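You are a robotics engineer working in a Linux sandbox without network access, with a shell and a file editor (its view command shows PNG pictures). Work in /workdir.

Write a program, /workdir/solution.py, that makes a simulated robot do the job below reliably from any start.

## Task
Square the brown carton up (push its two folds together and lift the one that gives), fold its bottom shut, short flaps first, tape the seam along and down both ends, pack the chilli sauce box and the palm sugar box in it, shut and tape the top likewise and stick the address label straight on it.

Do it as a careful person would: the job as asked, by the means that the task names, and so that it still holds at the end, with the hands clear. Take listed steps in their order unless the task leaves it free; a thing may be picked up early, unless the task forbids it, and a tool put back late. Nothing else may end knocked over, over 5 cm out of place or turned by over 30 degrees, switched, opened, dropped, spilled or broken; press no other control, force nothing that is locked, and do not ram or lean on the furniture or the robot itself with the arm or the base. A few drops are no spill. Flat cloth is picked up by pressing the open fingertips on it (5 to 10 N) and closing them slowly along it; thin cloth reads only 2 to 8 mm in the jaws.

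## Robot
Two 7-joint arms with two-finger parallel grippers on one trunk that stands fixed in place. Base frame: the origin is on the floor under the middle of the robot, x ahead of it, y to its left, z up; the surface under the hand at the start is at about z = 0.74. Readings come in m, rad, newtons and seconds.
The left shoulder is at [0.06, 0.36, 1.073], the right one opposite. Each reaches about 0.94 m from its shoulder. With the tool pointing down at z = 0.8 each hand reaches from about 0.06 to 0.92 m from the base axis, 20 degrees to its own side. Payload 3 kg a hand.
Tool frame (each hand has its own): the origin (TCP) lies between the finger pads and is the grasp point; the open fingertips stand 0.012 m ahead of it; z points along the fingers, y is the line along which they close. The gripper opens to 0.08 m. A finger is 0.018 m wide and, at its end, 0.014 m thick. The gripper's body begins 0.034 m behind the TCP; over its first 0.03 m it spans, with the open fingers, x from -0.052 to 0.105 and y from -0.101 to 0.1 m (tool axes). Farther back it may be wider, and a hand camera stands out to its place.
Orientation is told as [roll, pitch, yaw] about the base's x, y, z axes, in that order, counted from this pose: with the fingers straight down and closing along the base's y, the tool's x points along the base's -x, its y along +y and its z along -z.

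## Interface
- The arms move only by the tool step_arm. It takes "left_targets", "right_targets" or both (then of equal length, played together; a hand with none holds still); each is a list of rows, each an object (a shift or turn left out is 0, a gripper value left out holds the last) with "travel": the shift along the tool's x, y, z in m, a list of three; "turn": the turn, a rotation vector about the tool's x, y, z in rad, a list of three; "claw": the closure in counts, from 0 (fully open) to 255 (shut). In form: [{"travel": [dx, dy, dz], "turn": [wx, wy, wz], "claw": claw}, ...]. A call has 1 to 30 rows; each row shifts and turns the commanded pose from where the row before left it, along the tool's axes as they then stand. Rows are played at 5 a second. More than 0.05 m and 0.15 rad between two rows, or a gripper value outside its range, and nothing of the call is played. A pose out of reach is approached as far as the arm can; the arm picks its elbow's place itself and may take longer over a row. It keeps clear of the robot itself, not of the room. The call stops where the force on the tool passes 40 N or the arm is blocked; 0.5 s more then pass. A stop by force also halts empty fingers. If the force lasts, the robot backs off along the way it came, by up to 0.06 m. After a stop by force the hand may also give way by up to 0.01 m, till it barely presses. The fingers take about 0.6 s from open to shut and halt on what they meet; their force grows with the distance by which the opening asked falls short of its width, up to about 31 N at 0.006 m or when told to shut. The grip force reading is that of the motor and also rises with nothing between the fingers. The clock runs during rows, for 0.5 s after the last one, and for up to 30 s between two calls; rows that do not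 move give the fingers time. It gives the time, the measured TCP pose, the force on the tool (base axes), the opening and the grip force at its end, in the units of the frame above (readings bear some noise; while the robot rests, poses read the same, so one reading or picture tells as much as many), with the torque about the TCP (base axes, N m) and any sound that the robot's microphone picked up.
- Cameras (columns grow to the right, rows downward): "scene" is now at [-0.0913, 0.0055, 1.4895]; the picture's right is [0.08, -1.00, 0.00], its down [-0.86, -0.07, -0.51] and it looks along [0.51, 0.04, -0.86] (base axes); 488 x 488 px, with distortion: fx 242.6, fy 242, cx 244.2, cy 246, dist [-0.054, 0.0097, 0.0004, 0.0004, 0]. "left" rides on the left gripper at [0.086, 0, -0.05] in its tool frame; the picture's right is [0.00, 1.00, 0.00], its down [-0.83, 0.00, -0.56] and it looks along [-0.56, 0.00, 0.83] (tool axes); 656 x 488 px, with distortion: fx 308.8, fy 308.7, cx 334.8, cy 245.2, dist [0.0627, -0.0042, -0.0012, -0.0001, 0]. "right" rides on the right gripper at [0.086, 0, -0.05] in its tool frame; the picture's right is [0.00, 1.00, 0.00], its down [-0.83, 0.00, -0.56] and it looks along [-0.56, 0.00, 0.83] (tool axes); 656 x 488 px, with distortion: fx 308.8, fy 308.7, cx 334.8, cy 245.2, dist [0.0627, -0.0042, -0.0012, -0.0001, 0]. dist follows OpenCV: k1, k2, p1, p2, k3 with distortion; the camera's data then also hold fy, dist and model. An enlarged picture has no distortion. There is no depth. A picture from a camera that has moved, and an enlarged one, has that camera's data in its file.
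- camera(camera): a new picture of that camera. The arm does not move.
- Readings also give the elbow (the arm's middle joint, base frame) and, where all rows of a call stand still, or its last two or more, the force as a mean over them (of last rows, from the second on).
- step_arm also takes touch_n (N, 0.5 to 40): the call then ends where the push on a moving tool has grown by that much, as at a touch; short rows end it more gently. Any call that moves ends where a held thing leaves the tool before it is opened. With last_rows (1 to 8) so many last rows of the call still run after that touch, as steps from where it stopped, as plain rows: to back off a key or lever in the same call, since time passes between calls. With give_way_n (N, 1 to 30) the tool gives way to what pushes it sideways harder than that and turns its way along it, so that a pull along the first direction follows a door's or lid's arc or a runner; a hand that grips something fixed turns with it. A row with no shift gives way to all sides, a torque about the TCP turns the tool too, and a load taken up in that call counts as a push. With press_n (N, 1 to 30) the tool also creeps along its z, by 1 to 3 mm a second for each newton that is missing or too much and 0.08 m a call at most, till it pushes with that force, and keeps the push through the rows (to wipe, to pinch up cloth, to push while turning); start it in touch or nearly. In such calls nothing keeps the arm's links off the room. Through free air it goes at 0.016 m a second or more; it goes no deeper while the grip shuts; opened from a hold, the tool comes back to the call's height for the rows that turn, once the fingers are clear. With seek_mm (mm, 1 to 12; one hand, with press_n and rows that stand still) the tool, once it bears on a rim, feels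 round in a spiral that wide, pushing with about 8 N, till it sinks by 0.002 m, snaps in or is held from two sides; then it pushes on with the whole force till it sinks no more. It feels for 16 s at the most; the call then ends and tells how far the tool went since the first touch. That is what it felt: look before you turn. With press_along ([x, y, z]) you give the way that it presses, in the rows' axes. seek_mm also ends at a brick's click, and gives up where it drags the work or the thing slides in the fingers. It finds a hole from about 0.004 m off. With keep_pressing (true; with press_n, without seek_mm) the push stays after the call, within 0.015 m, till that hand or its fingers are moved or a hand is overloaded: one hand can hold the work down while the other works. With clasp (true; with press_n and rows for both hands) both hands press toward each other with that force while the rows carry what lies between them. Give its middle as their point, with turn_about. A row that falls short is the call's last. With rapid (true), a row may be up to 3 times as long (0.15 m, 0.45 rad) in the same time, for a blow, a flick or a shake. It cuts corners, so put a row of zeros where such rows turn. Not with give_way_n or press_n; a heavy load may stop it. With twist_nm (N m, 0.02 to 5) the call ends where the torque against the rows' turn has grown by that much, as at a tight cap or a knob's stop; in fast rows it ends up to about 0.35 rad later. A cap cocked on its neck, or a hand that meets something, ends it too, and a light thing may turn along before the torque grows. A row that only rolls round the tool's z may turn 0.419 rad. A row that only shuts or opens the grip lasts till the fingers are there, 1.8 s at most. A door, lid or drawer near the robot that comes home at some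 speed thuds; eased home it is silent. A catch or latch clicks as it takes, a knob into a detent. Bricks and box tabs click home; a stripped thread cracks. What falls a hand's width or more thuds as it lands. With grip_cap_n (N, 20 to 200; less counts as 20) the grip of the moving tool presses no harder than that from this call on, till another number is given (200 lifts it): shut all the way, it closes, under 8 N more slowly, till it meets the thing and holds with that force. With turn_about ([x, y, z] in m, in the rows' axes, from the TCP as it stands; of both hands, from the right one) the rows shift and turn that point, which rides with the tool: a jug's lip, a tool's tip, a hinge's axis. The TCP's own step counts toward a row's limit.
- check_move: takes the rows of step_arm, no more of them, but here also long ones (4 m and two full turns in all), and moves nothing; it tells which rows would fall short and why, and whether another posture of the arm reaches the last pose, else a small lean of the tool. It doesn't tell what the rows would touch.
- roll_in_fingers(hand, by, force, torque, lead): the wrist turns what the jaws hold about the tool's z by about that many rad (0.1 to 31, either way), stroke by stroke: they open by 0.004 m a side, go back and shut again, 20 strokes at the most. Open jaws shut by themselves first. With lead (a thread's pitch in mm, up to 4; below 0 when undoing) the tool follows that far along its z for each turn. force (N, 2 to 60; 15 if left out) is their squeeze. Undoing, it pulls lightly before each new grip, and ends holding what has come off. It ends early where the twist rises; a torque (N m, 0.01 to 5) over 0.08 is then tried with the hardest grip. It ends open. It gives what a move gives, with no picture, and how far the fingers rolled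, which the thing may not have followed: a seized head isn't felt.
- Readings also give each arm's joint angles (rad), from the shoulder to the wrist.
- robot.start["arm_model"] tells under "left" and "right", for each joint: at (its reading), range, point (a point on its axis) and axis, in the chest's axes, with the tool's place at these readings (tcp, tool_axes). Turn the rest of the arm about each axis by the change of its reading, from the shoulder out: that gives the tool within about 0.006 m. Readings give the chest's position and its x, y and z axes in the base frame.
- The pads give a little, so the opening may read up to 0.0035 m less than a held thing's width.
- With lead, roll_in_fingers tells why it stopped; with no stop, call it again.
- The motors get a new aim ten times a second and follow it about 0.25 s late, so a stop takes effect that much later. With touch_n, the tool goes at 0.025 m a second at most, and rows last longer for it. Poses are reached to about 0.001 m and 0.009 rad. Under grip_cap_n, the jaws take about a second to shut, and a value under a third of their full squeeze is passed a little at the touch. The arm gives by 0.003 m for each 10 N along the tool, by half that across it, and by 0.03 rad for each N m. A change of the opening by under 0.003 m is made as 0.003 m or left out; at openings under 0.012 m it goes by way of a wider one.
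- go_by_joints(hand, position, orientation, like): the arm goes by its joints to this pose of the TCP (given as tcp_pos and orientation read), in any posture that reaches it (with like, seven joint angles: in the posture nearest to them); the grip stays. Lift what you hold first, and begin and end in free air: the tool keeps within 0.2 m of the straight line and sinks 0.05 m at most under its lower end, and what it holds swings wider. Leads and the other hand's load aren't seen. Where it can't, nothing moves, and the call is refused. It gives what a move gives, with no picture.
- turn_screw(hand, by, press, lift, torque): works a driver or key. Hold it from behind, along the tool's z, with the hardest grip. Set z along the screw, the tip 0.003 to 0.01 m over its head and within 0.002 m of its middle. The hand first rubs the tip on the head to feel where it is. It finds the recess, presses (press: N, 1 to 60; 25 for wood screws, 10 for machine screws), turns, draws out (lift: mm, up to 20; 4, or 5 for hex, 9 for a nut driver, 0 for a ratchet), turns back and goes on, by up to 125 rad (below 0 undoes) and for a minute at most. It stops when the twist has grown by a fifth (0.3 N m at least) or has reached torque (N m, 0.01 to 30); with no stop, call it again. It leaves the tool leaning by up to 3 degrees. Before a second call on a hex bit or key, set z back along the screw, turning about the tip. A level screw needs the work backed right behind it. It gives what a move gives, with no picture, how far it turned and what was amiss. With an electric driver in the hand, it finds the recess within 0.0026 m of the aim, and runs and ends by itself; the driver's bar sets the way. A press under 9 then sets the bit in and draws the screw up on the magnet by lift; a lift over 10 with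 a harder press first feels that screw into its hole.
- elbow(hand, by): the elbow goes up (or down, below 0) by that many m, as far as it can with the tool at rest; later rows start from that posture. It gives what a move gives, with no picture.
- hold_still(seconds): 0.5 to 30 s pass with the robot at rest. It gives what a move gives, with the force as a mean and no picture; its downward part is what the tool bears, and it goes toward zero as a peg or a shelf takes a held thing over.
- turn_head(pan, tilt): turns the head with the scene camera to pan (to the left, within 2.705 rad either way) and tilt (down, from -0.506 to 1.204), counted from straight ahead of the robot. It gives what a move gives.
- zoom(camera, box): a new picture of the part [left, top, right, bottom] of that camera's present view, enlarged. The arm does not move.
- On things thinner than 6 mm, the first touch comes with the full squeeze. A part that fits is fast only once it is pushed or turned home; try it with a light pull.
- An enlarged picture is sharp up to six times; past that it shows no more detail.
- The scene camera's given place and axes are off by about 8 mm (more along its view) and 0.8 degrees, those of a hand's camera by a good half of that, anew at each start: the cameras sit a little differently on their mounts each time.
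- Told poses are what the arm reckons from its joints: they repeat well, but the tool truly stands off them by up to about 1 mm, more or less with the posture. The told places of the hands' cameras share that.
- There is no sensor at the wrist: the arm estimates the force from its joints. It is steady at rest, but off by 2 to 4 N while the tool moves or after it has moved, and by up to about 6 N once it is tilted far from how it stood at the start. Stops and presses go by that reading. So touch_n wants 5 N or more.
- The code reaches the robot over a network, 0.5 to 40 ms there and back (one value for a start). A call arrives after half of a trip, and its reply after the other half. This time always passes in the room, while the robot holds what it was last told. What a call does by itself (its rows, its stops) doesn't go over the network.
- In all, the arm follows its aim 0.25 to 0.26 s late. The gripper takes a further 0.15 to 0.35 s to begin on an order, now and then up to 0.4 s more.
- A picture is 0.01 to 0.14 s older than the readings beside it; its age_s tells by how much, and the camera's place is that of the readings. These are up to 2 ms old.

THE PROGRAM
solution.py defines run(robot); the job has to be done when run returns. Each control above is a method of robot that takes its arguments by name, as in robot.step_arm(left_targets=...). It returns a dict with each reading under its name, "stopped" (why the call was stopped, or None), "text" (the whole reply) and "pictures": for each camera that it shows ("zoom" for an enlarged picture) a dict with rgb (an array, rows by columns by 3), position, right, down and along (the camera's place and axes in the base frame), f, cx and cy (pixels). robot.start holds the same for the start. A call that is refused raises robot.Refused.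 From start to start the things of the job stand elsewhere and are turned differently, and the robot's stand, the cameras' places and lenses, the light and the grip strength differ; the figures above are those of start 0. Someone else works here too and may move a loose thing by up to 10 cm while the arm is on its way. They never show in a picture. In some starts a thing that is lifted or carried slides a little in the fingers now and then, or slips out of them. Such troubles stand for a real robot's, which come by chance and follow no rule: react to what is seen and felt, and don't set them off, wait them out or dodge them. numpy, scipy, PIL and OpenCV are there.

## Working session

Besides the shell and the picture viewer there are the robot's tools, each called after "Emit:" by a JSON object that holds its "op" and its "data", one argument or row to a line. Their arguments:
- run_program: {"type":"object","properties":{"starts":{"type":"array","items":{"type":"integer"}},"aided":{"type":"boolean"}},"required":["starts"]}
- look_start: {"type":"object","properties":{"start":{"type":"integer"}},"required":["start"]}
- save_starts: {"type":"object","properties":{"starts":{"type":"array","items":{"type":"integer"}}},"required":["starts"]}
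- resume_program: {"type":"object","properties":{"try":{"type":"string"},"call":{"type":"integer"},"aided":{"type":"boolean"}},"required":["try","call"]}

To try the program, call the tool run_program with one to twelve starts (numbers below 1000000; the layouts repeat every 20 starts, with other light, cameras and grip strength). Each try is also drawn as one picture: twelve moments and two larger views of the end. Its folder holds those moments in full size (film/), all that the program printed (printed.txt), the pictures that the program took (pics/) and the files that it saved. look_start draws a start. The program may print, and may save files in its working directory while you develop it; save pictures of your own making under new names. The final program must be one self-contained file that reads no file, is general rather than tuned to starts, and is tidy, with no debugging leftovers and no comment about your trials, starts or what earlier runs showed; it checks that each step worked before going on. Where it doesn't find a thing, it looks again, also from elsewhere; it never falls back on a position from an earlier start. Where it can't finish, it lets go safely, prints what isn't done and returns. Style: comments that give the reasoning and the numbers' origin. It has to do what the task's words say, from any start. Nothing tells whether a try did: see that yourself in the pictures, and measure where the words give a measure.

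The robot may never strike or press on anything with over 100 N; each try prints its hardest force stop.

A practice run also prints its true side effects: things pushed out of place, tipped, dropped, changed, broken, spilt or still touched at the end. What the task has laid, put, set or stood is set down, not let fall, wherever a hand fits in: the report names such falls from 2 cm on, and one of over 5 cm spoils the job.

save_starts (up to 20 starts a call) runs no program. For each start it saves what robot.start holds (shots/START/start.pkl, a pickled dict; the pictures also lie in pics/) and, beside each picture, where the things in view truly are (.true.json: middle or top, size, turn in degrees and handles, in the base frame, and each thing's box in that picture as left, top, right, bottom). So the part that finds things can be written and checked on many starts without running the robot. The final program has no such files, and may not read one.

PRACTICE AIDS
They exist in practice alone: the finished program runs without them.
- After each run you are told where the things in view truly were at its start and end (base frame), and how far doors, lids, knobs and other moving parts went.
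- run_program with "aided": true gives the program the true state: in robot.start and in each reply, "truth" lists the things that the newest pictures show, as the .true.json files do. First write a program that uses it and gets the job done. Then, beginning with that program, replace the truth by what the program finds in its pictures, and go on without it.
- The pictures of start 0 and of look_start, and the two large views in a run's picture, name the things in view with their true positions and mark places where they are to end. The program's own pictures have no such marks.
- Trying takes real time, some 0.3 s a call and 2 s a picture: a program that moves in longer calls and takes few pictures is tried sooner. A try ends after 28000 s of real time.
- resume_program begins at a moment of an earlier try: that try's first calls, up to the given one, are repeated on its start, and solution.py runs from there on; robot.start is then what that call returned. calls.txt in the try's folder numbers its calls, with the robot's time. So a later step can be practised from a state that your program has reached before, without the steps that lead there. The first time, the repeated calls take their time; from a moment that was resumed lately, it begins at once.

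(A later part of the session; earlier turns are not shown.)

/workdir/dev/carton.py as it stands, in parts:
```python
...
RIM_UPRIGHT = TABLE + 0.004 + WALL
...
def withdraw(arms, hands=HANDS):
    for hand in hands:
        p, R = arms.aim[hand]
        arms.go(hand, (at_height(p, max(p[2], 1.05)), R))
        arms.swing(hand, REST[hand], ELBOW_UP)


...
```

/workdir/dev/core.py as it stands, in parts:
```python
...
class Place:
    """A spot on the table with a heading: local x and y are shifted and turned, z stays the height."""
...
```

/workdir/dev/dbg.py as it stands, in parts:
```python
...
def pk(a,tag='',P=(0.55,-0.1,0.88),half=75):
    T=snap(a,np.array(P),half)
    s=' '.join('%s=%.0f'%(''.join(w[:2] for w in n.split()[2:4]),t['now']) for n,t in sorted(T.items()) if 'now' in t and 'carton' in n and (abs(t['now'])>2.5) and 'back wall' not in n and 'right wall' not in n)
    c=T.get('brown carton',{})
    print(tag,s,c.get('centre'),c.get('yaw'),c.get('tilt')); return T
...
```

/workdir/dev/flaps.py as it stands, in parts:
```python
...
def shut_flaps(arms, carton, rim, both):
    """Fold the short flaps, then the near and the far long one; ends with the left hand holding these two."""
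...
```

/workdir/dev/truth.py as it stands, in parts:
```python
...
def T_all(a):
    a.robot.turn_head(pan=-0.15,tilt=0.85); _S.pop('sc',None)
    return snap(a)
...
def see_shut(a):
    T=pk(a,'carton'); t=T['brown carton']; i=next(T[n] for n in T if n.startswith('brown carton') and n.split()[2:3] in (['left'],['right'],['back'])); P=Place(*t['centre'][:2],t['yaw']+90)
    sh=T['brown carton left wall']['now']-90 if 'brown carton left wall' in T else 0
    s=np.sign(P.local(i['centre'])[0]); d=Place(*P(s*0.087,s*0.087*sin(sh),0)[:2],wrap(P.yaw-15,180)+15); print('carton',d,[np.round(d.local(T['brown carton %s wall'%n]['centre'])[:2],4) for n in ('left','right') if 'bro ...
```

View /tmp/m.png

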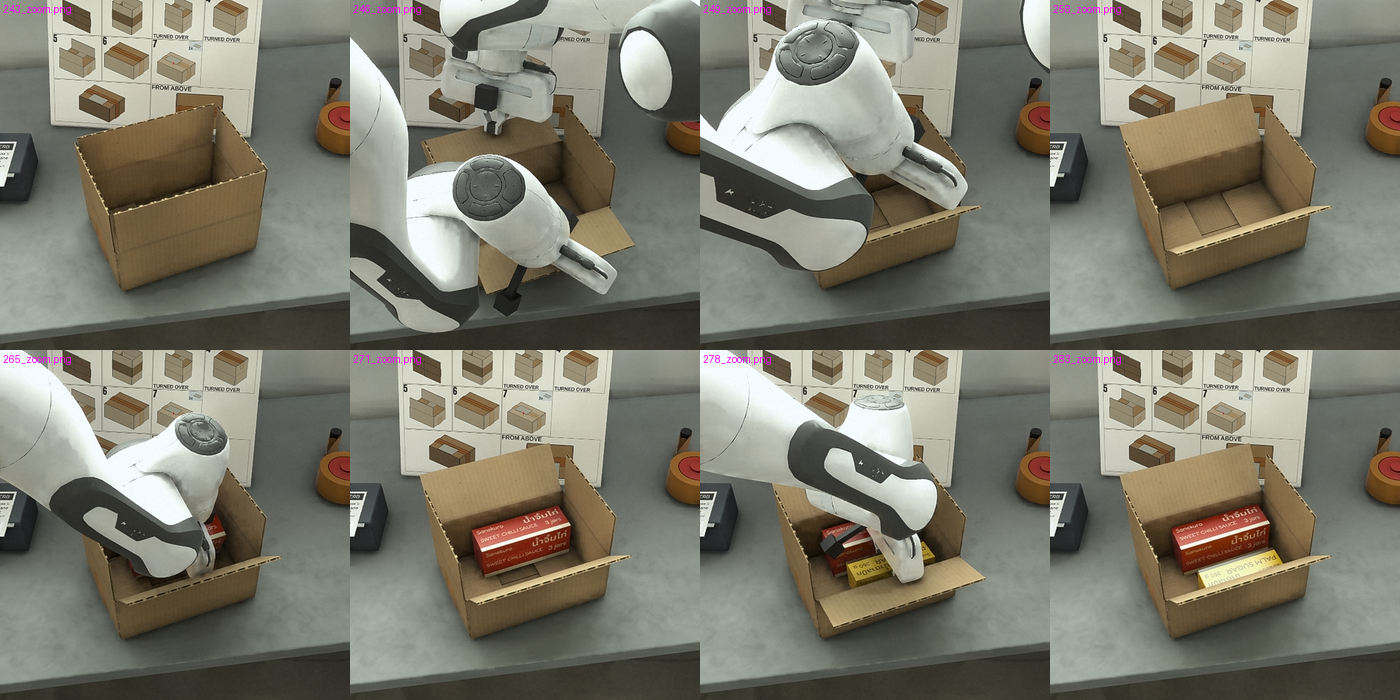

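```bash
cd /workdir/dev; ls -la; wc -l *.py; cat core.py
```

```text
total 96
drwxr-xr-x 2 agent agent 4096 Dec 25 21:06 .
drwxr-xr-x 8 agent agent 4096 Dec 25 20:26 ..
-rw-r--r-- 1 agent agent 4995 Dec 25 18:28 base.py
-rw-r--r-- 1 agent agent 1801 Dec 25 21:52 boxes.py
-rw-r--r-- 1 agent agent 7720 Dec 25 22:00 carton.py
-rw-r--r-- 1 agent agent 7004 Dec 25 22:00 core.py
-rw-r--r-- 1 agent agent 2662 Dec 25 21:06 dbg.py
-rw-r--r-- 1 agent agent 3371 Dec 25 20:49 dry.py
-rw-r--r-- 1 agent agent 2184 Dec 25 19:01 e1.py
-rw-r--r-- 1 agent agent 3731 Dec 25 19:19 e2.py
-rw-r--r-- 1 agent agent 2585 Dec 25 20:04 e3.py
-rw-r--r-- 1 agent agent 5686 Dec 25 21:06 flaps.py
-rw-r--r-- 1 agent agent 3872 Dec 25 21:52 gun.py
-rw-r--r-- 1 agent agent 2266 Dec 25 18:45 kin.py
-rwxr-xr-x 1 agent agent  201 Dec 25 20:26 mk.sh
-rw-r--r-- 1 agent agent  595 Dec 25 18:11 mont.py
-rw-r--r-- 1 agent agent  604 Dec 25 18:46 sq.py
-rw-r--r-- 1 agent agent  491 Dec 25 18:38 sq17.py
-rw-r--r-- 1 agent agent 1071 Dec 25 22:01 truth.py
-rw-r--r-- 1 agent agent 2325 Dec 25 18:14 vis.py
   88 base.py
   31 boxes.py
  133 carton.py
  187 core.py
   46 dbg.py
   57 dry.py
   40 e1.py
   65 e2.py
   49 e3.py
   83 flaps.py
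   75 gun.py
   41 kin.py
   13 mont.py
   14 sq.py
   11 sq17.py
   14 truth.py
   44 vis.py
  991 total
import cv2
import numpy as np
from scipy import ndimage, optimize
from scipy.spatial.transform import Rotation

X, Y, Z = np.eye(3)
HANDS = ("left", "right")
TABLE = 0.74
TIP = 0.012  # the fingertips stand this far ahead of the TCP
OPEN, SHUT = 0, 255


class Trouble(Exception):
    """A step did not come out as it should."""


class Slipped(Trouble):
    """The held thing left the fingers."""


# ---------------------------------------------------------------- geometry

def sin(degrees):
    return np.sin(np.radians(degrees))


def cos(degrees):
    return np.cos(np.radians(degrees))


def unit(v):
    return np.asarray(v, float) / np.linalg.norm(v)


def rot(axis, degrees):
    return Rotation.from_rotvec(unit(axis) * np.radians(degrees)).as_matrix()


def wrap(degrees, period=360):
    return (degrees + period / 2) % period - period / 2


def at_height(p, z):
    return np.array([p[0], p[1], z])


def down(yaw=0):
    """Fingers straight down; at yaw 0 they close along y and the camera is on the robot's side."""
    return rot(Z, yaw) @ np.diag([-1.0, 1.0, -1.0])


def leaning(outward, lean):
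    """Wrist leant `lean` degrees toward the level direction `outward`, camera on that side."""
    z = -cos(lean) * Z - sin(lean) * outward
    x = cos(lean) * outward - sin(lean) * Z
    return np.column_stack([x, np.cross(z, x), z])


def claw(opening):
    return int(round(255 * (1 - opening / 0.08)))


class Place:
    """A spot on the table with a heading: local x and y are shifted and turned, z stays the height."""

    def __init__(self, x, y, yaw=0.0):
        self.origin = np.array([x, y, 0.0])
        self.yaw = yaw
        self.axes = rot(Z, yaw)

    def __call__(self, *p):
        return self.origin + self.axes @ np.ravel(p)

    def local(self, p):
        return (np.asarray(p) - self.origin) @ self.axes

    def way(self, poses):
        return [(self(p), self.axes @ R, *rest) for p, R, *rest in poses]

    def toward(self, other, share):
        spot = self.origin + share * (other.origin - self.origin)
        return Place(*spot[:2], self.yaw + share * (other.yaw - self.yaw))

    def turned(self, degrees):
        return Place(*self.origin[:2], self.yaw + degrees)

    def __repr__(self):
        return f"({self.origin[0]:.4f}, {self.origin[1]:.4f}, {self.yaw:.1f} deg)"


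# ---------------------------------------------------------------- motion

class Arms:
    """Turns poses in the base frame into the relative rows of step_arm."""

    def __init__(self, robot):
        self.robot = robot
        self.reading = robot.start
        self.aim = {hand: self.pose(hand) for hand in HANDS}

    def pose(self, hand):
        turn = Rotation.from_euler("xyz", self.reading[hand + "_orientation"]).as_matrix()
        return np.array(self.reading[hand + "_tcp_pos"]), turn @ down()

    def force(self, hand):
        return np.array(self.reading[hand + "_contact_force"])

    def width(self, hand):
        return self.reading[hand + "_width"]

    def heard(self, sound):
        return any(sound in line for line in self.reading["text"].splitlines() if line.startswith("heard"))

    def move(self, left=None, right=None, step=0.045, turn=0.14, **options):
        """Go through the poses (position, axes[, claw]) in straight lines, both hands in step.

        `step` (m) and `turn` (rad) are the longest row, at 5 rows a second.  Returns True where
        an asked-for touch ended the move; any other stop, or falling short, raises Trouble.
        """
        ways = {hand: way if isinstance(way, list) else [way]
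                for hand, way in zip(HANDS, (left, right)) if way is not None}
        rows = {hand: [] for hand in ways}
        poses = {hand: [self.aim[hand]] for hand in ways}
        for goals in zip(*ways.values()):
            legs = []
            for hand, goal in zip(ways, goals):
                p, R = poses[hand][-1]
                legs.append((hand, p, R, goal[0] - p, Rotation.from_matrix(R.T @ goal[1]).as_rotvec(), goal[2:]))
            count = max(max(np.linalg.norm(leg[3]) / step, np.linalg.norm(leg[4]) / turn) for leg in legs)
            count = max(1, int(np.ceil(count - 1e-6)))
            for hand, p, R, shift, spin, closure in legs:
                for i in range(1, count + 1):
                    row = {"travel": (poses[hand][-1][1].T @ shift / count).tolist(), "turn": (spin / count).tolist()}
                    if closure and i == 1:
                        row["claw"] = int(closure[0])
                    rows[hand].append(row)
                    poses[hand].append((p + shift * i / count, R @ Rotation.from_rotvec(spin * i / count).as_matrix()))
        total = len(next(iter(rows.values())))
        for first in range(0, total, 30):
            self.reading = self.robot.step_arm(
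                **{hand + "_targets": rows[hand][first:first + 30] for hand in ways}, **options)
            stopped = self.reading["stopped"]
            for hand in ways:
                self.aim[hand] = poses[hand][min(first + 30, total)]
            short = {hand: line for hand in ways for line in self.reading["text"].splitlines()
                     if line.startswith(hand + " hand out of reach") and self.off_aim(hand)}
            for hand in (ways if stopped else short):
                self.aim[hand] = self.pose(hand)
            if stopped and "left the tool" in stopped:
                raise Slipped(stopped)
            if stopped and "touch_n" in options:
                return True
            if stopped or short:
                raise Trouble(stopped or " ".join(short.values()))
        return False

    def swing(self, hand, pose, like):
        """Go by the joints, into the posture nearest to `like`, so that what follows starts well within their range."""
        turn = Rotation.from_matrix(pose[1] @ down().T).as_euler("xyz")
        try:
            self.reading = self.robot.go_by_joints(hand=hand, position=pose[0].tolist(), orientation=turn.tolist(), like=list(like))
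        except self.robot.Refused as refusal:
            raise Trouble(str(refusal))
        self.aim[hand] = self.pose(hand)
        if self.reading["stopped"]:
            raise Trouble(self.reading["stopped"])

    def off_aim(self, hand):
        (p, R), (aim_p, aim_R) = self.pose(hand), self.aim[hand]
        return np.linalg.norm(p - aim_p) > 0.003 or Rotation.from_matrix(R.T @ aim_R).magnitude() > 0.03

    def go(self, hand, way, **options):
        return self.move(**{hand: way}, **options)

    def shifted(self, hand, by, *closure):
        p, R = self.aim[hand]
        return (p + by, R, *closure)

    def shift(self, hand, by, **options):
        return self.go(hand, self.shifted(hand, by), **options)

    def grip(self, hand, closure, **options):
        self.reading = self.robot.step_arm(**{hand + "_targets": [{"claw": int(closure)}]}, **options)
        return self.width(hand)

    def rest(self, seconds=0.5):
        self.reading = self.robot.hold_still(seconds=seconds)
```

```bash
cd /workdir/dev; cat carton.py flaps.py
```

```text
# ---------------------------------------------------------------- carton
# In the carton's place, y runs along the seam to the left and x away from the robot.
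HALF_LONG, HALF_WIDE = 0.122, 0.087  # to the middle of the board, which is 4 mm thick
BOARD = 0.002                        # half that thickness
WALL, FLAP = 0.101, 0.086
RIM_BOTTOM_UP = TABLE + FLAP + WALL  # height of the long flaps' creases; the short flaps' lie a board lower
RIM_UPRIGHT = TABLE + 0.004 + WALL
REST = {"left": (np.array([0.42, 0.33, 1.08]), down()), "right": (np.array([0.45, -0.50, 1.08]), down())}
ELBOW_UP = (0, -0.1, 0, 2.4, 0, 0.85, 0)


def withdraw(arms, hands=HANDS):
    for hand in hands:
        p, R = arms.aim[hand]
        arms.go(hand, (at_height(p, max(p[2], 1.05)), R))
        arms.swing(hand, REST[hand], ELBOW_UP)


def fold_hands(hinge, short_up, long_up, squeeze, leans, overlap, lift=0.0):
    """Both hands at the two folds of the sleeve, whose lower walls rise from the crease at `hinge`.

    Each fold bears on the inner side of a pair of fingers, `overlap` above their tips.
    """
    long_out, short_out = rot(X, long_up) @ -Z, rot(X, -short_up) @ -Z
    crease = (TABLE + lift + 2 * BOARD * cos(min(short_up, long_up))) * Z
    folds = (crease + 0.24 * rot(X, long_up) @ Y, crease - 0.17 * rot(X, -short_up) @ Y)
    across = unit(folds[0] - folds[1])
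    poses = []
    for side, fold, lean in zip((1, -1), folds, leans):
        R = leaning(side * Y, lean)
        # The creases lie on the board's inner face; the finger meets the outer edge of one of the two walls.
        edge = fold + 2 * BOARD * max(side * long_out, -side * short_out, key=lambda out: out @ R[:, 0])
        p = edge - side * across * squeeze / 2 - R @ (-0.009, 0, TIP - overlap)
        p[2] = max(p[2], TABLE + 0.0015 + TIP * cos(lean) + 0.009 * abs(sin(lean)))
        poses += hinge.way([(p, R, claw(0.06))])
    return poses


# Rise of the short and the long wall (deg), squeeze (m), the hands' leans (deg), overlap (m), lift (m) and
# share of the way to the work place.  Once the left fold is up, the two folds are kept level, so that the
# push runs square to the fingers.  The creases spring back, so they are bent on to 132 degrees (they lock
# at 135) before the long wall is laid down.  The left hand leans just enough to clear the wall above it.
SQUARING = (
    (0, 5, 0.014, (-5, -3), 0.007, 0, 0), (0, 15, 0.012, (0, -3), 0.007, 0, 0), (0, 30, 0.010, (0, -3), 0.007, 0, 0),
    (12, 32, 0.008, (3, 0), 0.008, 0, 0), (25, 33, 0.006, (5, 3), 0.010, 0, 0), (36, 33, 0.004, (7, 5), 0.011, 0, 0),
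    (44, 34, 0.004, (9, 5), 0.011, 0.003, 0), (54, 37, 0.004, (13, 5), 0.011, 0.003, 0.5),
    (64, 40, 0.004, (19, 5), 0.011, 0.003, 1), (75, 43, 0.004, (28, 5), 0.011, 0, 1), (86, 46, 0.003, (38, 5), 0.011, 0, 1),
    (86, 28, 0.002, (38, 5), 0.009, 0, 1), (87, 14, 0.001, (34, 5), 0.007, 0, 1), (88, 5, 0, (30, 5), 0.005, 0, 1))


def square_up(arms, hinge, work):
    """Push the folds together and lift the left one; ends with the sleeve on its long wall at `work`."""
    wide = fold_hands(hinge, 0, 0, -0.016, (-5, -3), 0.008)
    for height, step in ((0.92, 0.045), (0.775, 0.045), (wide[0][0][2], 0.005)):
        arms.move(*[(at_height(p, height), R, c) for p, R, c in wide], step=step)
    arms.move(*fold_hands(hinge, 0, 0, 0.014, (-5, -3), 0.008), step=0.003); show(arms,'squeezed')
    end = work(0, -0.12, 0)
    for *shape, share in SQUARING:
        spot = hinge.origin + share * (end - hinge.origin)
        arms.move(*fold_hands(Place(*spot[:2], hinge.yaw + share * (work.yaw - hinge.yaw)), *shape), step=0.01)
        show(arms,shape[:2])
        if shape[0] in (36,64,86): pk(arms)
    along = work.axes @ Y
    arms.move([arms.shifted("left", 0.02 * along), arms.shifted("left", 0.03 * along + 0.08 * Z)],
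              [arms.shifted("right", -0.03 * along), arms.shifted("right", -0.08 * along)], step=0.02)


def clasp_hands(place, point, roll, lean, gap):
    """Both hands with their spread fingertips on the end walls at `point` = (x, z).

    At roll 0 the cameras point down, at 90 toward the robot, at 180 up; `lean` swings the wrists
    toward the cameras' side, about the line through the fingertips.
    """
    poses = []
    for side in (1, -1):
        R = rot(Y, roll) @ leaning(side * Y, 90 + lean)
        reach = TIP * cos(lean) + 0.009 * abs(sin(lean))
        tip = np.array([point[0], side * (HALF_LONG + BOARD + gap + reach - TIP * cos(lean)), point[1]])
        poses += place.way([(tip - TIP * R[:, 2], R, claw(0.045))])
    return poses


def tip_over(arms, start, end, outline, point, rolls, leans):
    """Clasp the carton by its end walls at `point`, turn its near side up and set it down at `end`.

    `outline` is (half depth, height) of the carton as it stands.
    """
    corners = np.array([(x - point[0], 0, z - point[1]) for x in (-outline[0], outline[0])
                        for z in (TABLE, TABLE + outline[1])])
    clear = clasp_hands(start, point, rolls[0], leans[0], 0.05)
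    arms.move(*clear)
    arms.move(*clasp_hands(start, point, rolls[0], leans[0], 0.004), step=0.01)
    arms.move(*clasp_hands(start, point, rolls[0], leans[0], -0.004), step=0.002); show(arms,'clasp')
    last_x = -(rot(Y, rolls[1] - rolls[0]) @ corners.mean(0))[0]
    ways = []
    for share in np.linspace(0, 1, 1 + round(abs(rolls[1] - rolls[0]) / 7.5)):
        roll = share * (rolls[1] - rolls[0])
        height = TABLE - min((corners @ rot(Y, roll).T)[:, 2])
        spot = start.origin + share * (end.origin - start.origin)
        place = Place(*spot[:2], start.yaw + share * (end.yaw - start.yaw))
        x, lean = point[0] + share * (last_x - point[0]), leans[0] + share * (leans[1] - leans[0])
        ways.append(clasp_hands(place, (x, height + 0.015), rolls[0] + roll, lean, -0.004))
    arms.move(*map(list, zip(*ways)), step=0.015); show(arms,'turned'); pk(arms,'air')
    arms.move(*clasp_hands(end, (last_x, height - 0.001), rolls[1], leans[1], -0.004), step=0.003); show(arms,'down')
    arms.move(*clasp_hands(end, (last_x, height), rolls[1], leans[1], 0.03), step=0.005)


def side_hands(place, half, top, gap):
    """Both hands pointing down, their open fingers flat on the two walls that lie `half` from the middle."""
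    return place.way([(np.array([0, side * (half + gap), top - 0.025]) - R @ (-0.009, 0, TIP), R, OPEN)
                      for side in (1, -1) for R in [leaning(side * Y, 15)]])


def swivel(arms, start, end, half, top):
    """Take the shut carton between both hands and slide it from `start` to `end`."""
    now = np.degrees(np.arctan2(*(arms.aim["left"][0] - arms.aim["right"][0])[:2]))
    if abs(now + start.yaw) > 35:
        over = [side_hands(start.turned(-share * (now + start.yaw)), 0.15, top + 0.1, 0) for share in (2 / 3, 1 / 3)]
        arms.move(*map(list, zip(*over)))
    arms.move(*[[raised(pose, 0.1, OPEN), pose] for pose in side_hands(start, half, top, 0.015)])
    arms.move(*side_hands(start, half, top, -0.002), step=0.004); show(arms,'clasp')
    way = [side_hands(start.toward(end, share), half, top, -0.002) for share in np.linspace(0, 1, 10)[1:]]
    arms.move(*map(list, zip(*way)), step=0.02); show(arms,'swivelled')
    clear = side_hands(end, half, top, 0.015)
    arms.move(*clear, step=0.005)
    arms.move(*[raised(pose, 0.1) for pose in clear])


def turn_round(arms, carton, work, top):
    """Swap the carton's ends in three turns, as the arms would cross beyond about 60 degrees."""
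    swivel(arms, carton, work.turned(45), HALF_LONG + BOARD, top)
    swivel(arms, work.turned(-45), work.turned(45), HALF_WIDE + BOARD, top)
    swivel(arms, work.turned(-45), work, HALF_LONG + BOARD, top)
# ---------------------------------------------------------------- flaps
def on_flap(crease, inward, angle, reach, R, span=(-0.014, 0.014), face=1):
    """The pose in which a fingertip bears on a flap that stands `angle` inward of upright.

    The tip lies `reach` from the crease, on the flap's outer face (1) or its inner one (-1);
    `span` is where the tip is along the tool's y (shut fingers, if left out).
    """
    corners = np.array([(x, y, TIP) for x in (-0.009, 0.009) for y in span]) @ R.T
    along = cos(angle) * Z + sin(angle) * inward
    normal = face * (sin(angle) * Z - cos(angle) * inward)
    sideways = np.cross(along, normal)
    tip = corners.mean(0)
    return (crease + (reach - tip @ along) * along - (tip @ sideways) * sideways
            + (BOARD - (corners @ normal).min()) * normal, R)


def raised(pose, by, *closure):
    return (pose[0] + by * Z, pose[1], *closure)


def spread(arms, carton, rim, both):
    """Bend the far long flap outward, and with `both` the near one too; they spring back halfway.

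    The empty carton weighs 1 N, so the pushes must cancel, or else the left hand holds the near flap.
    The hands lean apart diagonally, which keeps the left wrist from the right forearm.
    """
    near, far = [[(*on_flap(np.array([side * HALF_WIDE, 0, rim]), -side * X, angle, reach, R, face=-1), SHUT)
                  for angle, reach in ((16, 0.072), (0, 0.07), (-20, 0.068), (-40, 0.066), (-65, 0.064), (-90, 0.062))]
                 for side, R in ((-1, leaning(rot(Z, -60) @ -X, 28)), (1, leaning(rot(Z, -45) @ X, 20)))]
    if not both:
        near = [(np.array([-HALF_WIDE, 0.085, rim + FLAP - 0.011]), leaning(Y, 30), claw(0.04))] * len(far)
    ways = carton.way(near), carton.way(far)
    arms.move(*[[raised(way[0], 0.07, way[0][2]), way[0]] for way in ways])
    if not both:
        arms.grip("left", SHUT); show(arms,'pinched')
    arms.move(*[[pose[:2] for pose in way[1:]] for way in ways], step=0.01); show(arms,'out'); pk(arms)
    arms.move(*[[way[-2][:2], way[-3][:2]] for way in ways], step=0.025)
    if not both:
        arms.grip("left", claw(0.04))
    arms.move(*[raised(way[-3], 0.08) for way in ways], step=0.025)


def shut_flaps(arms, carton, rim, both):
    """Fold the short flaps, then the near and the far long one; ends with the left hand holding these two."""
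    # The short flaps go in together, so that the pushes cancel.  The right hand's open fingers end on both;
    # it stands 35 mm beyond the seam with its camera over the spread flap, to leave room for the near flap.
    low = rim - 2 * BOARD
    left = [on_flap(np.array([0.012, HALF_LONG, low]), -Y, angle, reach, leaning(Y, 60))
            for angle, reach in ((-14, 0.062), (0, 0.055), (15, 0.043), (35, 0.033), (55, 0.028), (75, 0.028), (88, 0.028), (90, 0.028), (90, 0.028))]
    right = [on_flap(np.array([0.035, -HALF_LONG, low]), Y, angle, reach, down(180), span=(0.040, 0.054))
             for angle, reach in ((-14, 0.074), (0, 0.072), (18, 0.071), (33, 0.07), (44, 0.07), (52, 0.07), (60, 0.07), (75, 0.072), (90, 0.075))]
    arms.move(carton.way([raised(left[0], 0.06, SHUT), left[0]]), carton.way([raised(right[0], 0.06, OPEN), right[0]]))
    arms.move(carton.way(left[1:4]), carton.way(right[1:4]), step=0.008); show(arms,'35'); pk(arms)
    arms.move(carton.way(left[4:]), carton.way(right[4:]), step=0.008); show(arms,'shorts'); pk(arms)
    joints(arms,'left'); joints(arms,'right')

    # The near flap: the fingertip slides toward the crease as it pushes, which holds the carton down.
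    near = [on_flap(np.array([-HALF_WIDE, y, rim]), X, angle, reach, leaning(rot(Z, swing) @ -X, 45))
            for angle, reach, y, swing in ((-62, 0.074, 0.07, -65), (-45, 0.073, 0.07, -65), (-22, 0.072, 0.07, -65), (0, 0.07, 0.07, -65),
                                           (20, 0.063, 0.07, -65), (42, 0.056, 0.07, -65), (65, 0.052, 0.07, -55), (90, 0.05, 0.07, -45))]
    near = near if both else near[2:]
    R = near[0][1]
    clear = arms.shifted("left", carton.axes @ (0, 0.06, 0.04))
    arms.go("left", [clear] + carton.way([(np.array([-0.19, 0.16, rim + 0.1]), R), (near[0][0] + (-0.025, 0.015, 0.02), R), near[0]]))
    arms.go("left", carton.way(near[1:-2]), step=0.008); show(arms,'near 42'); pk(arms); joints(arms,'left')
    # Half shut, it already keeps the short flaps down, so the right hand can leave.
    arms.go("right", [arms.shifted("right", 0.09 * Z), *carton.way([(np.array([0.1, -0.08, rim + 0.12]), leaning(-Y, 10), claw(0.06))])])
    arms.go("left", carton.way(near[-2:]), step=0.008); show(arms,'near 90'); pk(arms)

    # The far flap is drawn in by the farther of two open fingers; the nearer one then lands on the near flap.
    R = leaning(-Y, 10)
    far = [on_flap(np.array([HALF_WIDE, -0.06, rim]), -X, angle, reach, R, span=(-0.044, -0.030))
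           for angle, reach in ((-30, 0.076), (-15, 0.076), (0, 0.075), (20, 0.07), (45, 0.06), (70, 0.053), (90, 0.05))]
    behind = (np.array([HALF_WIDE + FLAP + 0.005, -0.06, rim + 0.04]) - R @ (0, -0.030, TIP), R)
    arms.go("right", carton.way([raised(behind, 0.06), behind]))
    arms.go("right", carton.way(far[:3]), step=0.008); show(arms,'far 0'); pk(arms)
    arms.go("right", carton.way(far[3:]), step=0.008); show(arms,'far 90'); pk(arms)

    R = leaning(Y, 15)
    hold = on_flap(np.array([0, 0.075, rim]), -X, 90, 0, R)
    arms.go("left", [arms.shifted("left", carton.axes @ (-0.02, 0.02, 0.04)), *carton.way([raised(hold, 0.04, claw(0.06)), raised(hold, 0.01)])])
    arms.go("left", carton.way([raised(hold, -0.002)]), step=0.004)
    arms.shift("right", carton.axes @ (0, -0.03, 0.08)); show(arms,'held'); pk(arms)
```

```bash
cd /workdir/dev; cat gun.py boxes.py dbg.py truth.py; cat /tmp/r.py /tmp/x.py; cat mk.sh
```

```text
# ---------------------------------------------------------------- tape gun
# The gun's own axes: u from the handle to the roller, v across (it tapes toward -v), w up as it lies.
GUN_MID = 0.769
GUN_GRIP = np.array([-0.095, -0.017, 0.005])
GUN_SLANT = 43
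ROLLER = np.array([0.1415, -0.0495, 0.0])
GUN_TOE = np.array([0.1535, -0.0495, -0.029])


def gun_hand(point, where, axes, slant=GUN_SLANT):
    """The hand's pose that has the gun's `point` at `where`, with the gun's axes as given."""
    return where + axes @ (GUN_GRIP - point), axes @ rot(Y, -slant) @ down()


def raising_way(gun, heading):
    """From the gun lying at `gun` to upright, its toe on the table for as long as it would droop."""
    toe = gun(*GUN_TOE[:2], TABLE + 0.0005)
    pivot = np.array([min(toe[0], 0.64), toe[1], toe[2]])
    way = []
    for pitch, swing, slide, lift in ((0, 0, 0, 0), (10, 0, 0.2, 0), (20, 0, 0.45, 0), (30, 0, 0.7, 0), (40, 0, 1, 0),
                                      (48, 0.1, 1, 0), (55, 0.2, 1, 0), (61, 0.3, 1, 0), (66, 0.4, 1, 0), (70, 0.5, 1, 0.001),
                                      (76, 0.65, 1, 0.008), (83, 0.8, 1, 0.02), (90, 1, 1, 0.04)):
        axes = rot(Z, gun.yaw + swing * (heading + 180 - gun.yaw)) @ rot(Y, pitch)
        way.append(gun_hand(GUN_TOE, toe + slide * (pivot - toe) + lift * Z, axes))
    return way


def taping_pose(carton, top, y, z, beta, slant=45):
    """The roller's axis at `y` along the seam and `z` over the top, the handle `beta` ahead of upright."""
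    axes = np.column_stack([(0, -sin(beta), -cos(beta)), (0, -cos(beta), sin(beta)), -X])
    return carton.way([gun_hand(ROLLER, np.array([0, y, top + z]), axes, slant)])[0]


def take_gun(arms, gun, heading):
    way = raising_way(gun, heading)
    p, R = way[0]
    arms.go("right", [(at_height(arms.aim["right"][0], 1.08), arms.aim["right"][1]), (at_height(p, 1.0), R, claw(0.06)), (p + 0.05 * Z, R)])
    arms.go("right", (p, R), step=0.01)
    arms.grip("right", SHUT); gk(arms,'gripped'); arms.robot.camera(camera='right')
    arms.go("right", way[1:], step=0.03); gk(arms,'up'); arms.robot.camera(camera='right'); joints(arms,'right')


def hold_seam(arms, carton, top):
    pose = on_flap(np.array([0, 0.075, top - 2 * BOARD]), -X, 90, 0, leaning(Y, 15))
    arms.go("left", carton.way([raised(pose, 0.06, claw(0.06)), raised(pose, 0.005)]))
    arms.go("left", carton.way([raised(pose, -0.004)]), step=0.003)


def lay_strip(arms, carton, top, until):
    def roll(*points, step):
        arms.go("right", [taping_pose(carton, top, *point) for point in points], step=step)

    wall = -(HALF_LONG + BOARD + 0.012)
    roll((wall - 0.03, -0.04, -30), (wall - 0.015, -0.04, -62), step=0.03); joints(arms,'right')
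    for y in np.arange(wall - 0.006, wall + 0.012, 0.0015):
        roll((y, -0.04, -62), step=0.0015)
        if arms.heard("rip"):
            break
    else:
        raise Trouble("the tape does not take on the end wall")
    show(arms,'rip at %.4f'%y,['right'])
    roll((y + 0.0005, -0.035, -62), (y + 0.0005, 0, -62), step=0.004)
    roll((y, 0.014, -55), (y + 0.008, 0.02, -25), (-0.112, 0.018, 5), step=0.015)
    roll((-0.112, 0.009, 5), step=0.003); show(arms,'on top',['right'])
    roll((-0.06, 0.009, 5), step=0.01); show(arms,'-0.06',['right'])
    if until > -0.06:
        arms.go("left", [arms.shifted("left", carton.axes @ (0, 0.02, 0.05)), (carton(0, 0.42, top + 0.12), carton.axes @ leaning(Y, 15))])
        roll((until, 0.009, 5), step=0.012); show(arms,'end',['right'])
    roll((until, 0.03, 0), (min(until - 0.13, -0.2), 0.04, -10), step=0.025); show(arms,'off',['right'])


def put_gun(arms, gun, heading):
    arms.go("right", raising_way(gun, heading)[::-1], step=0.03)
    arms.grip("right", claw(0.06))
    arms.go("right", [arms.shifted("right", 0.1 * Z), (at_height(arms.aim["right"][0], 1.05), down(gun.yaw))])
# ---------------------------------------------------------------- boxes
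def box_hand(box, height, heading):
    """Fingers down across the box, at whichever of its two headings is nearer to `heading`."""
    return box(0, 0, height), down(heading + wrap(box.yaw - heading, 180))


def move_box(arms, box, top, spot):
    p, R = box_hand(box, top - 0.01, -20)
    arms.go("left", [(at_height(p, 0.93), R, OPEN), (p + 0.04 * Z, R)])
    arms.go("left", (p, R), step=0.015)
    arms.grip("left", SHUT); arms.rest(); show(arms,'gripped',['left'])
    arms.shift("left", 0.01*Z); arms.rest(); show(arms,'lifted',['left'])
    q, S = spot(0, 0, p[2]), rot(Z, wrap(spot.yaw - box.yaw, 180)) @ R
    arms.go("left", [(p + 0.07 * Z, R), (q + 0.07 * Z, S), (q + 0.01 * Z, S)], step=0.03)
    arms.go("left", (q, S), step=0.004)
    arms.grip("left", OPEN)
    arms.shift("left", 0.12 * Z)


def pack_box(arms, box, size, carton, side, roll, height):
    p, R = box_hand(box, TABLE + size[2] - 0.004, -45)
    arms.go("left", [(at_height(p, 1.03), R, OPEN), (p + 0.04 * Z, R)])
    arms.go("left", (p, R), step=0.015)
    arms.grip("left", SHUT); show(arms,'gripped',['left'])
    level, S = carton.axes @ down(-90), carton.axes @ rot(Y, -side * roll) @ down(-90)
    q = carton(side * 0.028, -0.02, height)
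    arms.go("left", [(at_height(p, 1.02), R), (carton(0, -0.02, 1.02), level), (carton(0.01*side, -0.02, 0.92), level), (at_height(q, 0.88), S)], step=0.03); show(arms,'over',['left'])
    arms.go("left", (q, S), step=0.006); show(arms,'down',['left']); pk(arms)
    arms.grip("left", claw(size[1] + 0.008))
    arms.go("left", [(q + 0.03 * Z - 0.005*side*carton.axes@X, S)], step=0.006)
    arms.go("left", [(carton(0, -0.02, 0.92), level), (carton(0, -0.02, 1.02), level)]); show(arms,'out',['left'])
# ---- debugging helpers
def _proj(pic,P):
    d=np.atleast_2d(P)-pic['position']
    x,y,z=d@pic['right'],d@pic['down'],d@pic['along']; x=x/z;y=y/z
    k=pic['dist'] if 'dist' in pic else [0]*5
    r2=x*x+y*y; f=1+k[0]*r2+k[1]*r2*r2
    return np.c_[pic['f']*x*f+pic['cx'],pic.get('fy',pic['f'])*y*f+pic['cy']]
_S={}
def snap(a,P=None,half=70,cam='scene'):
    if P is None: r=a.robot.camera(camera=cam)
    else:
        if cam!='scene' or 'sc' not in _S: _S['sc' if cam=='scene' else 'h']=a.robot.camera(camera=cam)['pictures'][cam]
        base=_S['sc' if cam=='scene' else 'h']
        u,v=_proj(base,P)[0]; H,W=base['rgb'].shape[:2]
        u=np.clip(u,half,W-half); v=np.clip(v,half,H-half)
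        r=a.robot.zoom(camera=cam,box=[int(u-half),int(v-half),int(u+half),int(v+half)])
    _S['T']={t['name']:t for t in r.get('truth',[])}
    return _S['T']
def show(a,tag='',hands=HANDS):
    print(tag,*[f"{h[0]}:{np.round(a.pose(h)[0],3)} F{np.round(a.force(h),1)} w{a.width(h)}" for h in hands],*[l for l in a.reading['text'].split('head pan')[-1].split('\n')[1:] if 'stops so far' not in l])
def joints(a,h): print(h,'q',np.round(a.reading[h+'_joint angles'],2),'elbow',np.round(a.reading[h+'_elbow'],2))
def pk(a,tag='',P=(0.55,-0.1,0.88),half=75):
    T=snap(a,np.array(P),half)
    s=' '.join('%s=%.0f'%(''.join(w[:2] for w in n.split()[2:4]),t['now']) for n,t in sorted(T.items()) if 'now' in t and 'carton' in n and (abs(t['now'])>2.5) and 'back wall' not in n and 'right wall' not in n)
    c=T.get('brown carton',{})
    print(tag,s,c.get('centre'),c.get('yaw'),c.get('tilt')); return T
CAM_P=np.array([0.086,0,-0.05]); CAM_A=unit([-0.56,0,0.83]); CAM_D=unit([-0.83,0,-0.56])
def look_pose(target,direction,dist,right):
    a=unit(direction); r=np.array(right,float); r=unit(r-a*(r@a)); d=np.cross(a,r)
    R=np.c_[r,d,a]@np.c_[[0,1,0],CAM_D,CAM_A].T
    return np.array(target)-a*dist-R@CAM_P,R
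def chk(a,left=None,right=None):
    K={}
    for h,way in zip(HANDS,(left,right)):
        if way is None: continue
        p,R=a.aim[h]; rows=[]
        for w in way:
            rows.append({'travel':(R.T@(w[0]-p)).tolist(),'turn':Rotation.from_matrix(R.T@w[1]).as_rotvec().tolist()}); p,R=w[:2]
        K[h+'_targets']=rows
    return a.robot.check_move(**K)['text']
def gk(a,tag=''):
    p,R=a.pose('right'); T=snap(a,p+R@np.array([-0.07,0,0.07]),70); g=T.get('red tape gun'); s=''
    if g and 'handles' in g:
        c=R.T@(g['centre']-p); h=R.T@(np.array(g['handles'][0])-p); d=c-h
        s='slant %.1f handle in tool %s'%(np.degrees(np.arctan2(d[2],-d[0])),np.round(h,4))
    print(tag,s,'F',np.round(a.force('right'),1),'w',a.width('right'))
# ---- truth-backed perception (development only)
def T_all(a):
    a.robot.turn_head(pan=-0.15,tilt=0.85); _S.pop('sc',None)
    return snap(a)
def see_flat(T):
    c=T['brown carton']; P=Place(*c['centre'][:2],c['yaw']+90); return Place(*P(0,-0.1185,0)[:2],P.yaw)
def see_box(T,n): t=T[n]; return Place(*t['centre'][:2],wrap(t['yaw'],180))
def see_standing(a,sign=1):
    T=pk(a,'carton'); t=T['brown carton']; yaw=wrap(t['yaw']+90-15,180)+15
    P=Place(*t['centre'][:2],yaw); return Place(*P(sign*0.087,0,0)[:2],yaw)
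def see_shut(a):
    T=pk(a,'carton'); t=T['brown carton']; i=next(T[n] for n in T if n.startswith('brown carton') and n.split()[2:3] in (['left'],['right'],['back'])); P=Place(*t['centre'][:2],t['yaw']+90)
    sh=T['brown carton left wall']['now']-90 if 'brown carton left wall' in T else 0
    s=np.sign(P.local(i['centre'])[0]); d=Place(*P(s*0.087,s*0.087*sin(sh),0)[:2],wrap(P.yaw-15,180)+15); print('carton',d,[np.round(d.local(T['brown carton %s wall'%n]['centre'])[:2],4) for n in ('left','right') if 'brown carton %s wall'%n in T]); return d
class Spy:
    def __init__(s,r): s.r=r; s.start=r.start; s.Refused=r.Refused; s.n=0; s.last=''
    def __getattr__(s,k):
        f=getattr(s.r,k)
        def g(**kw):
            o=f(**kw); s.n+=1
            l=[x for x in o.get('text','').splitlines() if 'stops so far' in x]
            if o.get('stopped') or (l and l[0]!=s.last and ': 0' not in l[0]):
                import traceback
                print('SPY',s.n,k,o.get('stopped'),l,[(f.name,f.lineno) for f in traceback.extract_stack() if 'solution' in f.filename or '<' in f.filename][-4:-1])
            if l: s.last=l[0]
            return o
        return g
def run(robot):
    a=Arms(Spy(robot))
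    try: job(a)
    except Trouble as e:
        import traceback
        print('TROUBLE',e,[(f.name,f.lineno) for f in traceback.extract_tb(e.__traceback__)][1:]); show(a); joints(a,'left'); joints(a,'right')
def job(a):
    work=Place(0.53,-0.08,15); top=0.849; gun=Place(0.695,-0.485,22)

    c=see_shut(a)
    spread(a,c,RIM_UPRIGHT,True); pk(a)
    withdraw(a); T=T_all(a); c=see_shut(a)
    pack_box(a,see_box(T,'chilli sauce box'),(0.165,0.055,0.07),c,1,18,0.8205)
    a.go('left',(np.array([0.45,0.3,1.1]),down(-45))); c=see_shut(a)
    pack_box(a,see_box(T,'palm sugar box'),(0.14,0.052,0.05),c,-1,9,0.803)
    a.go('left',(np.array([0.45,0.3,1.1]),down(-45))); c=see_shut(a)
#!/bin/bash
# mk.sh files... -> solution.py
cd /workdir/dev; for f in "$@"; do cat $f; echo; echo; done > /workdir/solution.py; python3 -m py_compile /workdir/solution.py && wc -l /workdir/solution.py
```

```bash
cd /workdir; tail -3 runs/066/calls.txt | cut -c1-200; ls runs/066; cat > /tmp/x.py <<'EOF'
def job(a):
    work=Place(0.53,-0.08,15); top=0.849; gun=Place(0.695,-0.485,22)
    withdraw(a); T=T_all(a); c=see_shut(a)
    shut_flaps(a,c,RIM_UPRIGHT,True)
    pk(a,'shut')
EOF
cd dev; ./mk.sh core.py dbg.py truth.py boxes.py carton.py flaps.py gun.py /tmp/r.py /tmp/x.py
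```

```text
611 /workdir/solution.pytail: cannot open 'runs/066/calls.txt' for reading: No such file or directory
ls: cannot access 'runs/066': No such file or directory
```

```bash
cd /workdir; ls; ls runs | tail -4; ls runs/066*; tail -3 runs/066*/calls.txt | cut -c1-200
```

```text
__pycache__
dev
pics
runs
shots
solution.py
start0
063_start21
064_start21
065_start21
066_start21
calls.txt
film
film.png
pics
printed.txt
solution.py
237 390.3 s step_arm
238 393.6 s step_arm
239 393.6 s zoom
```

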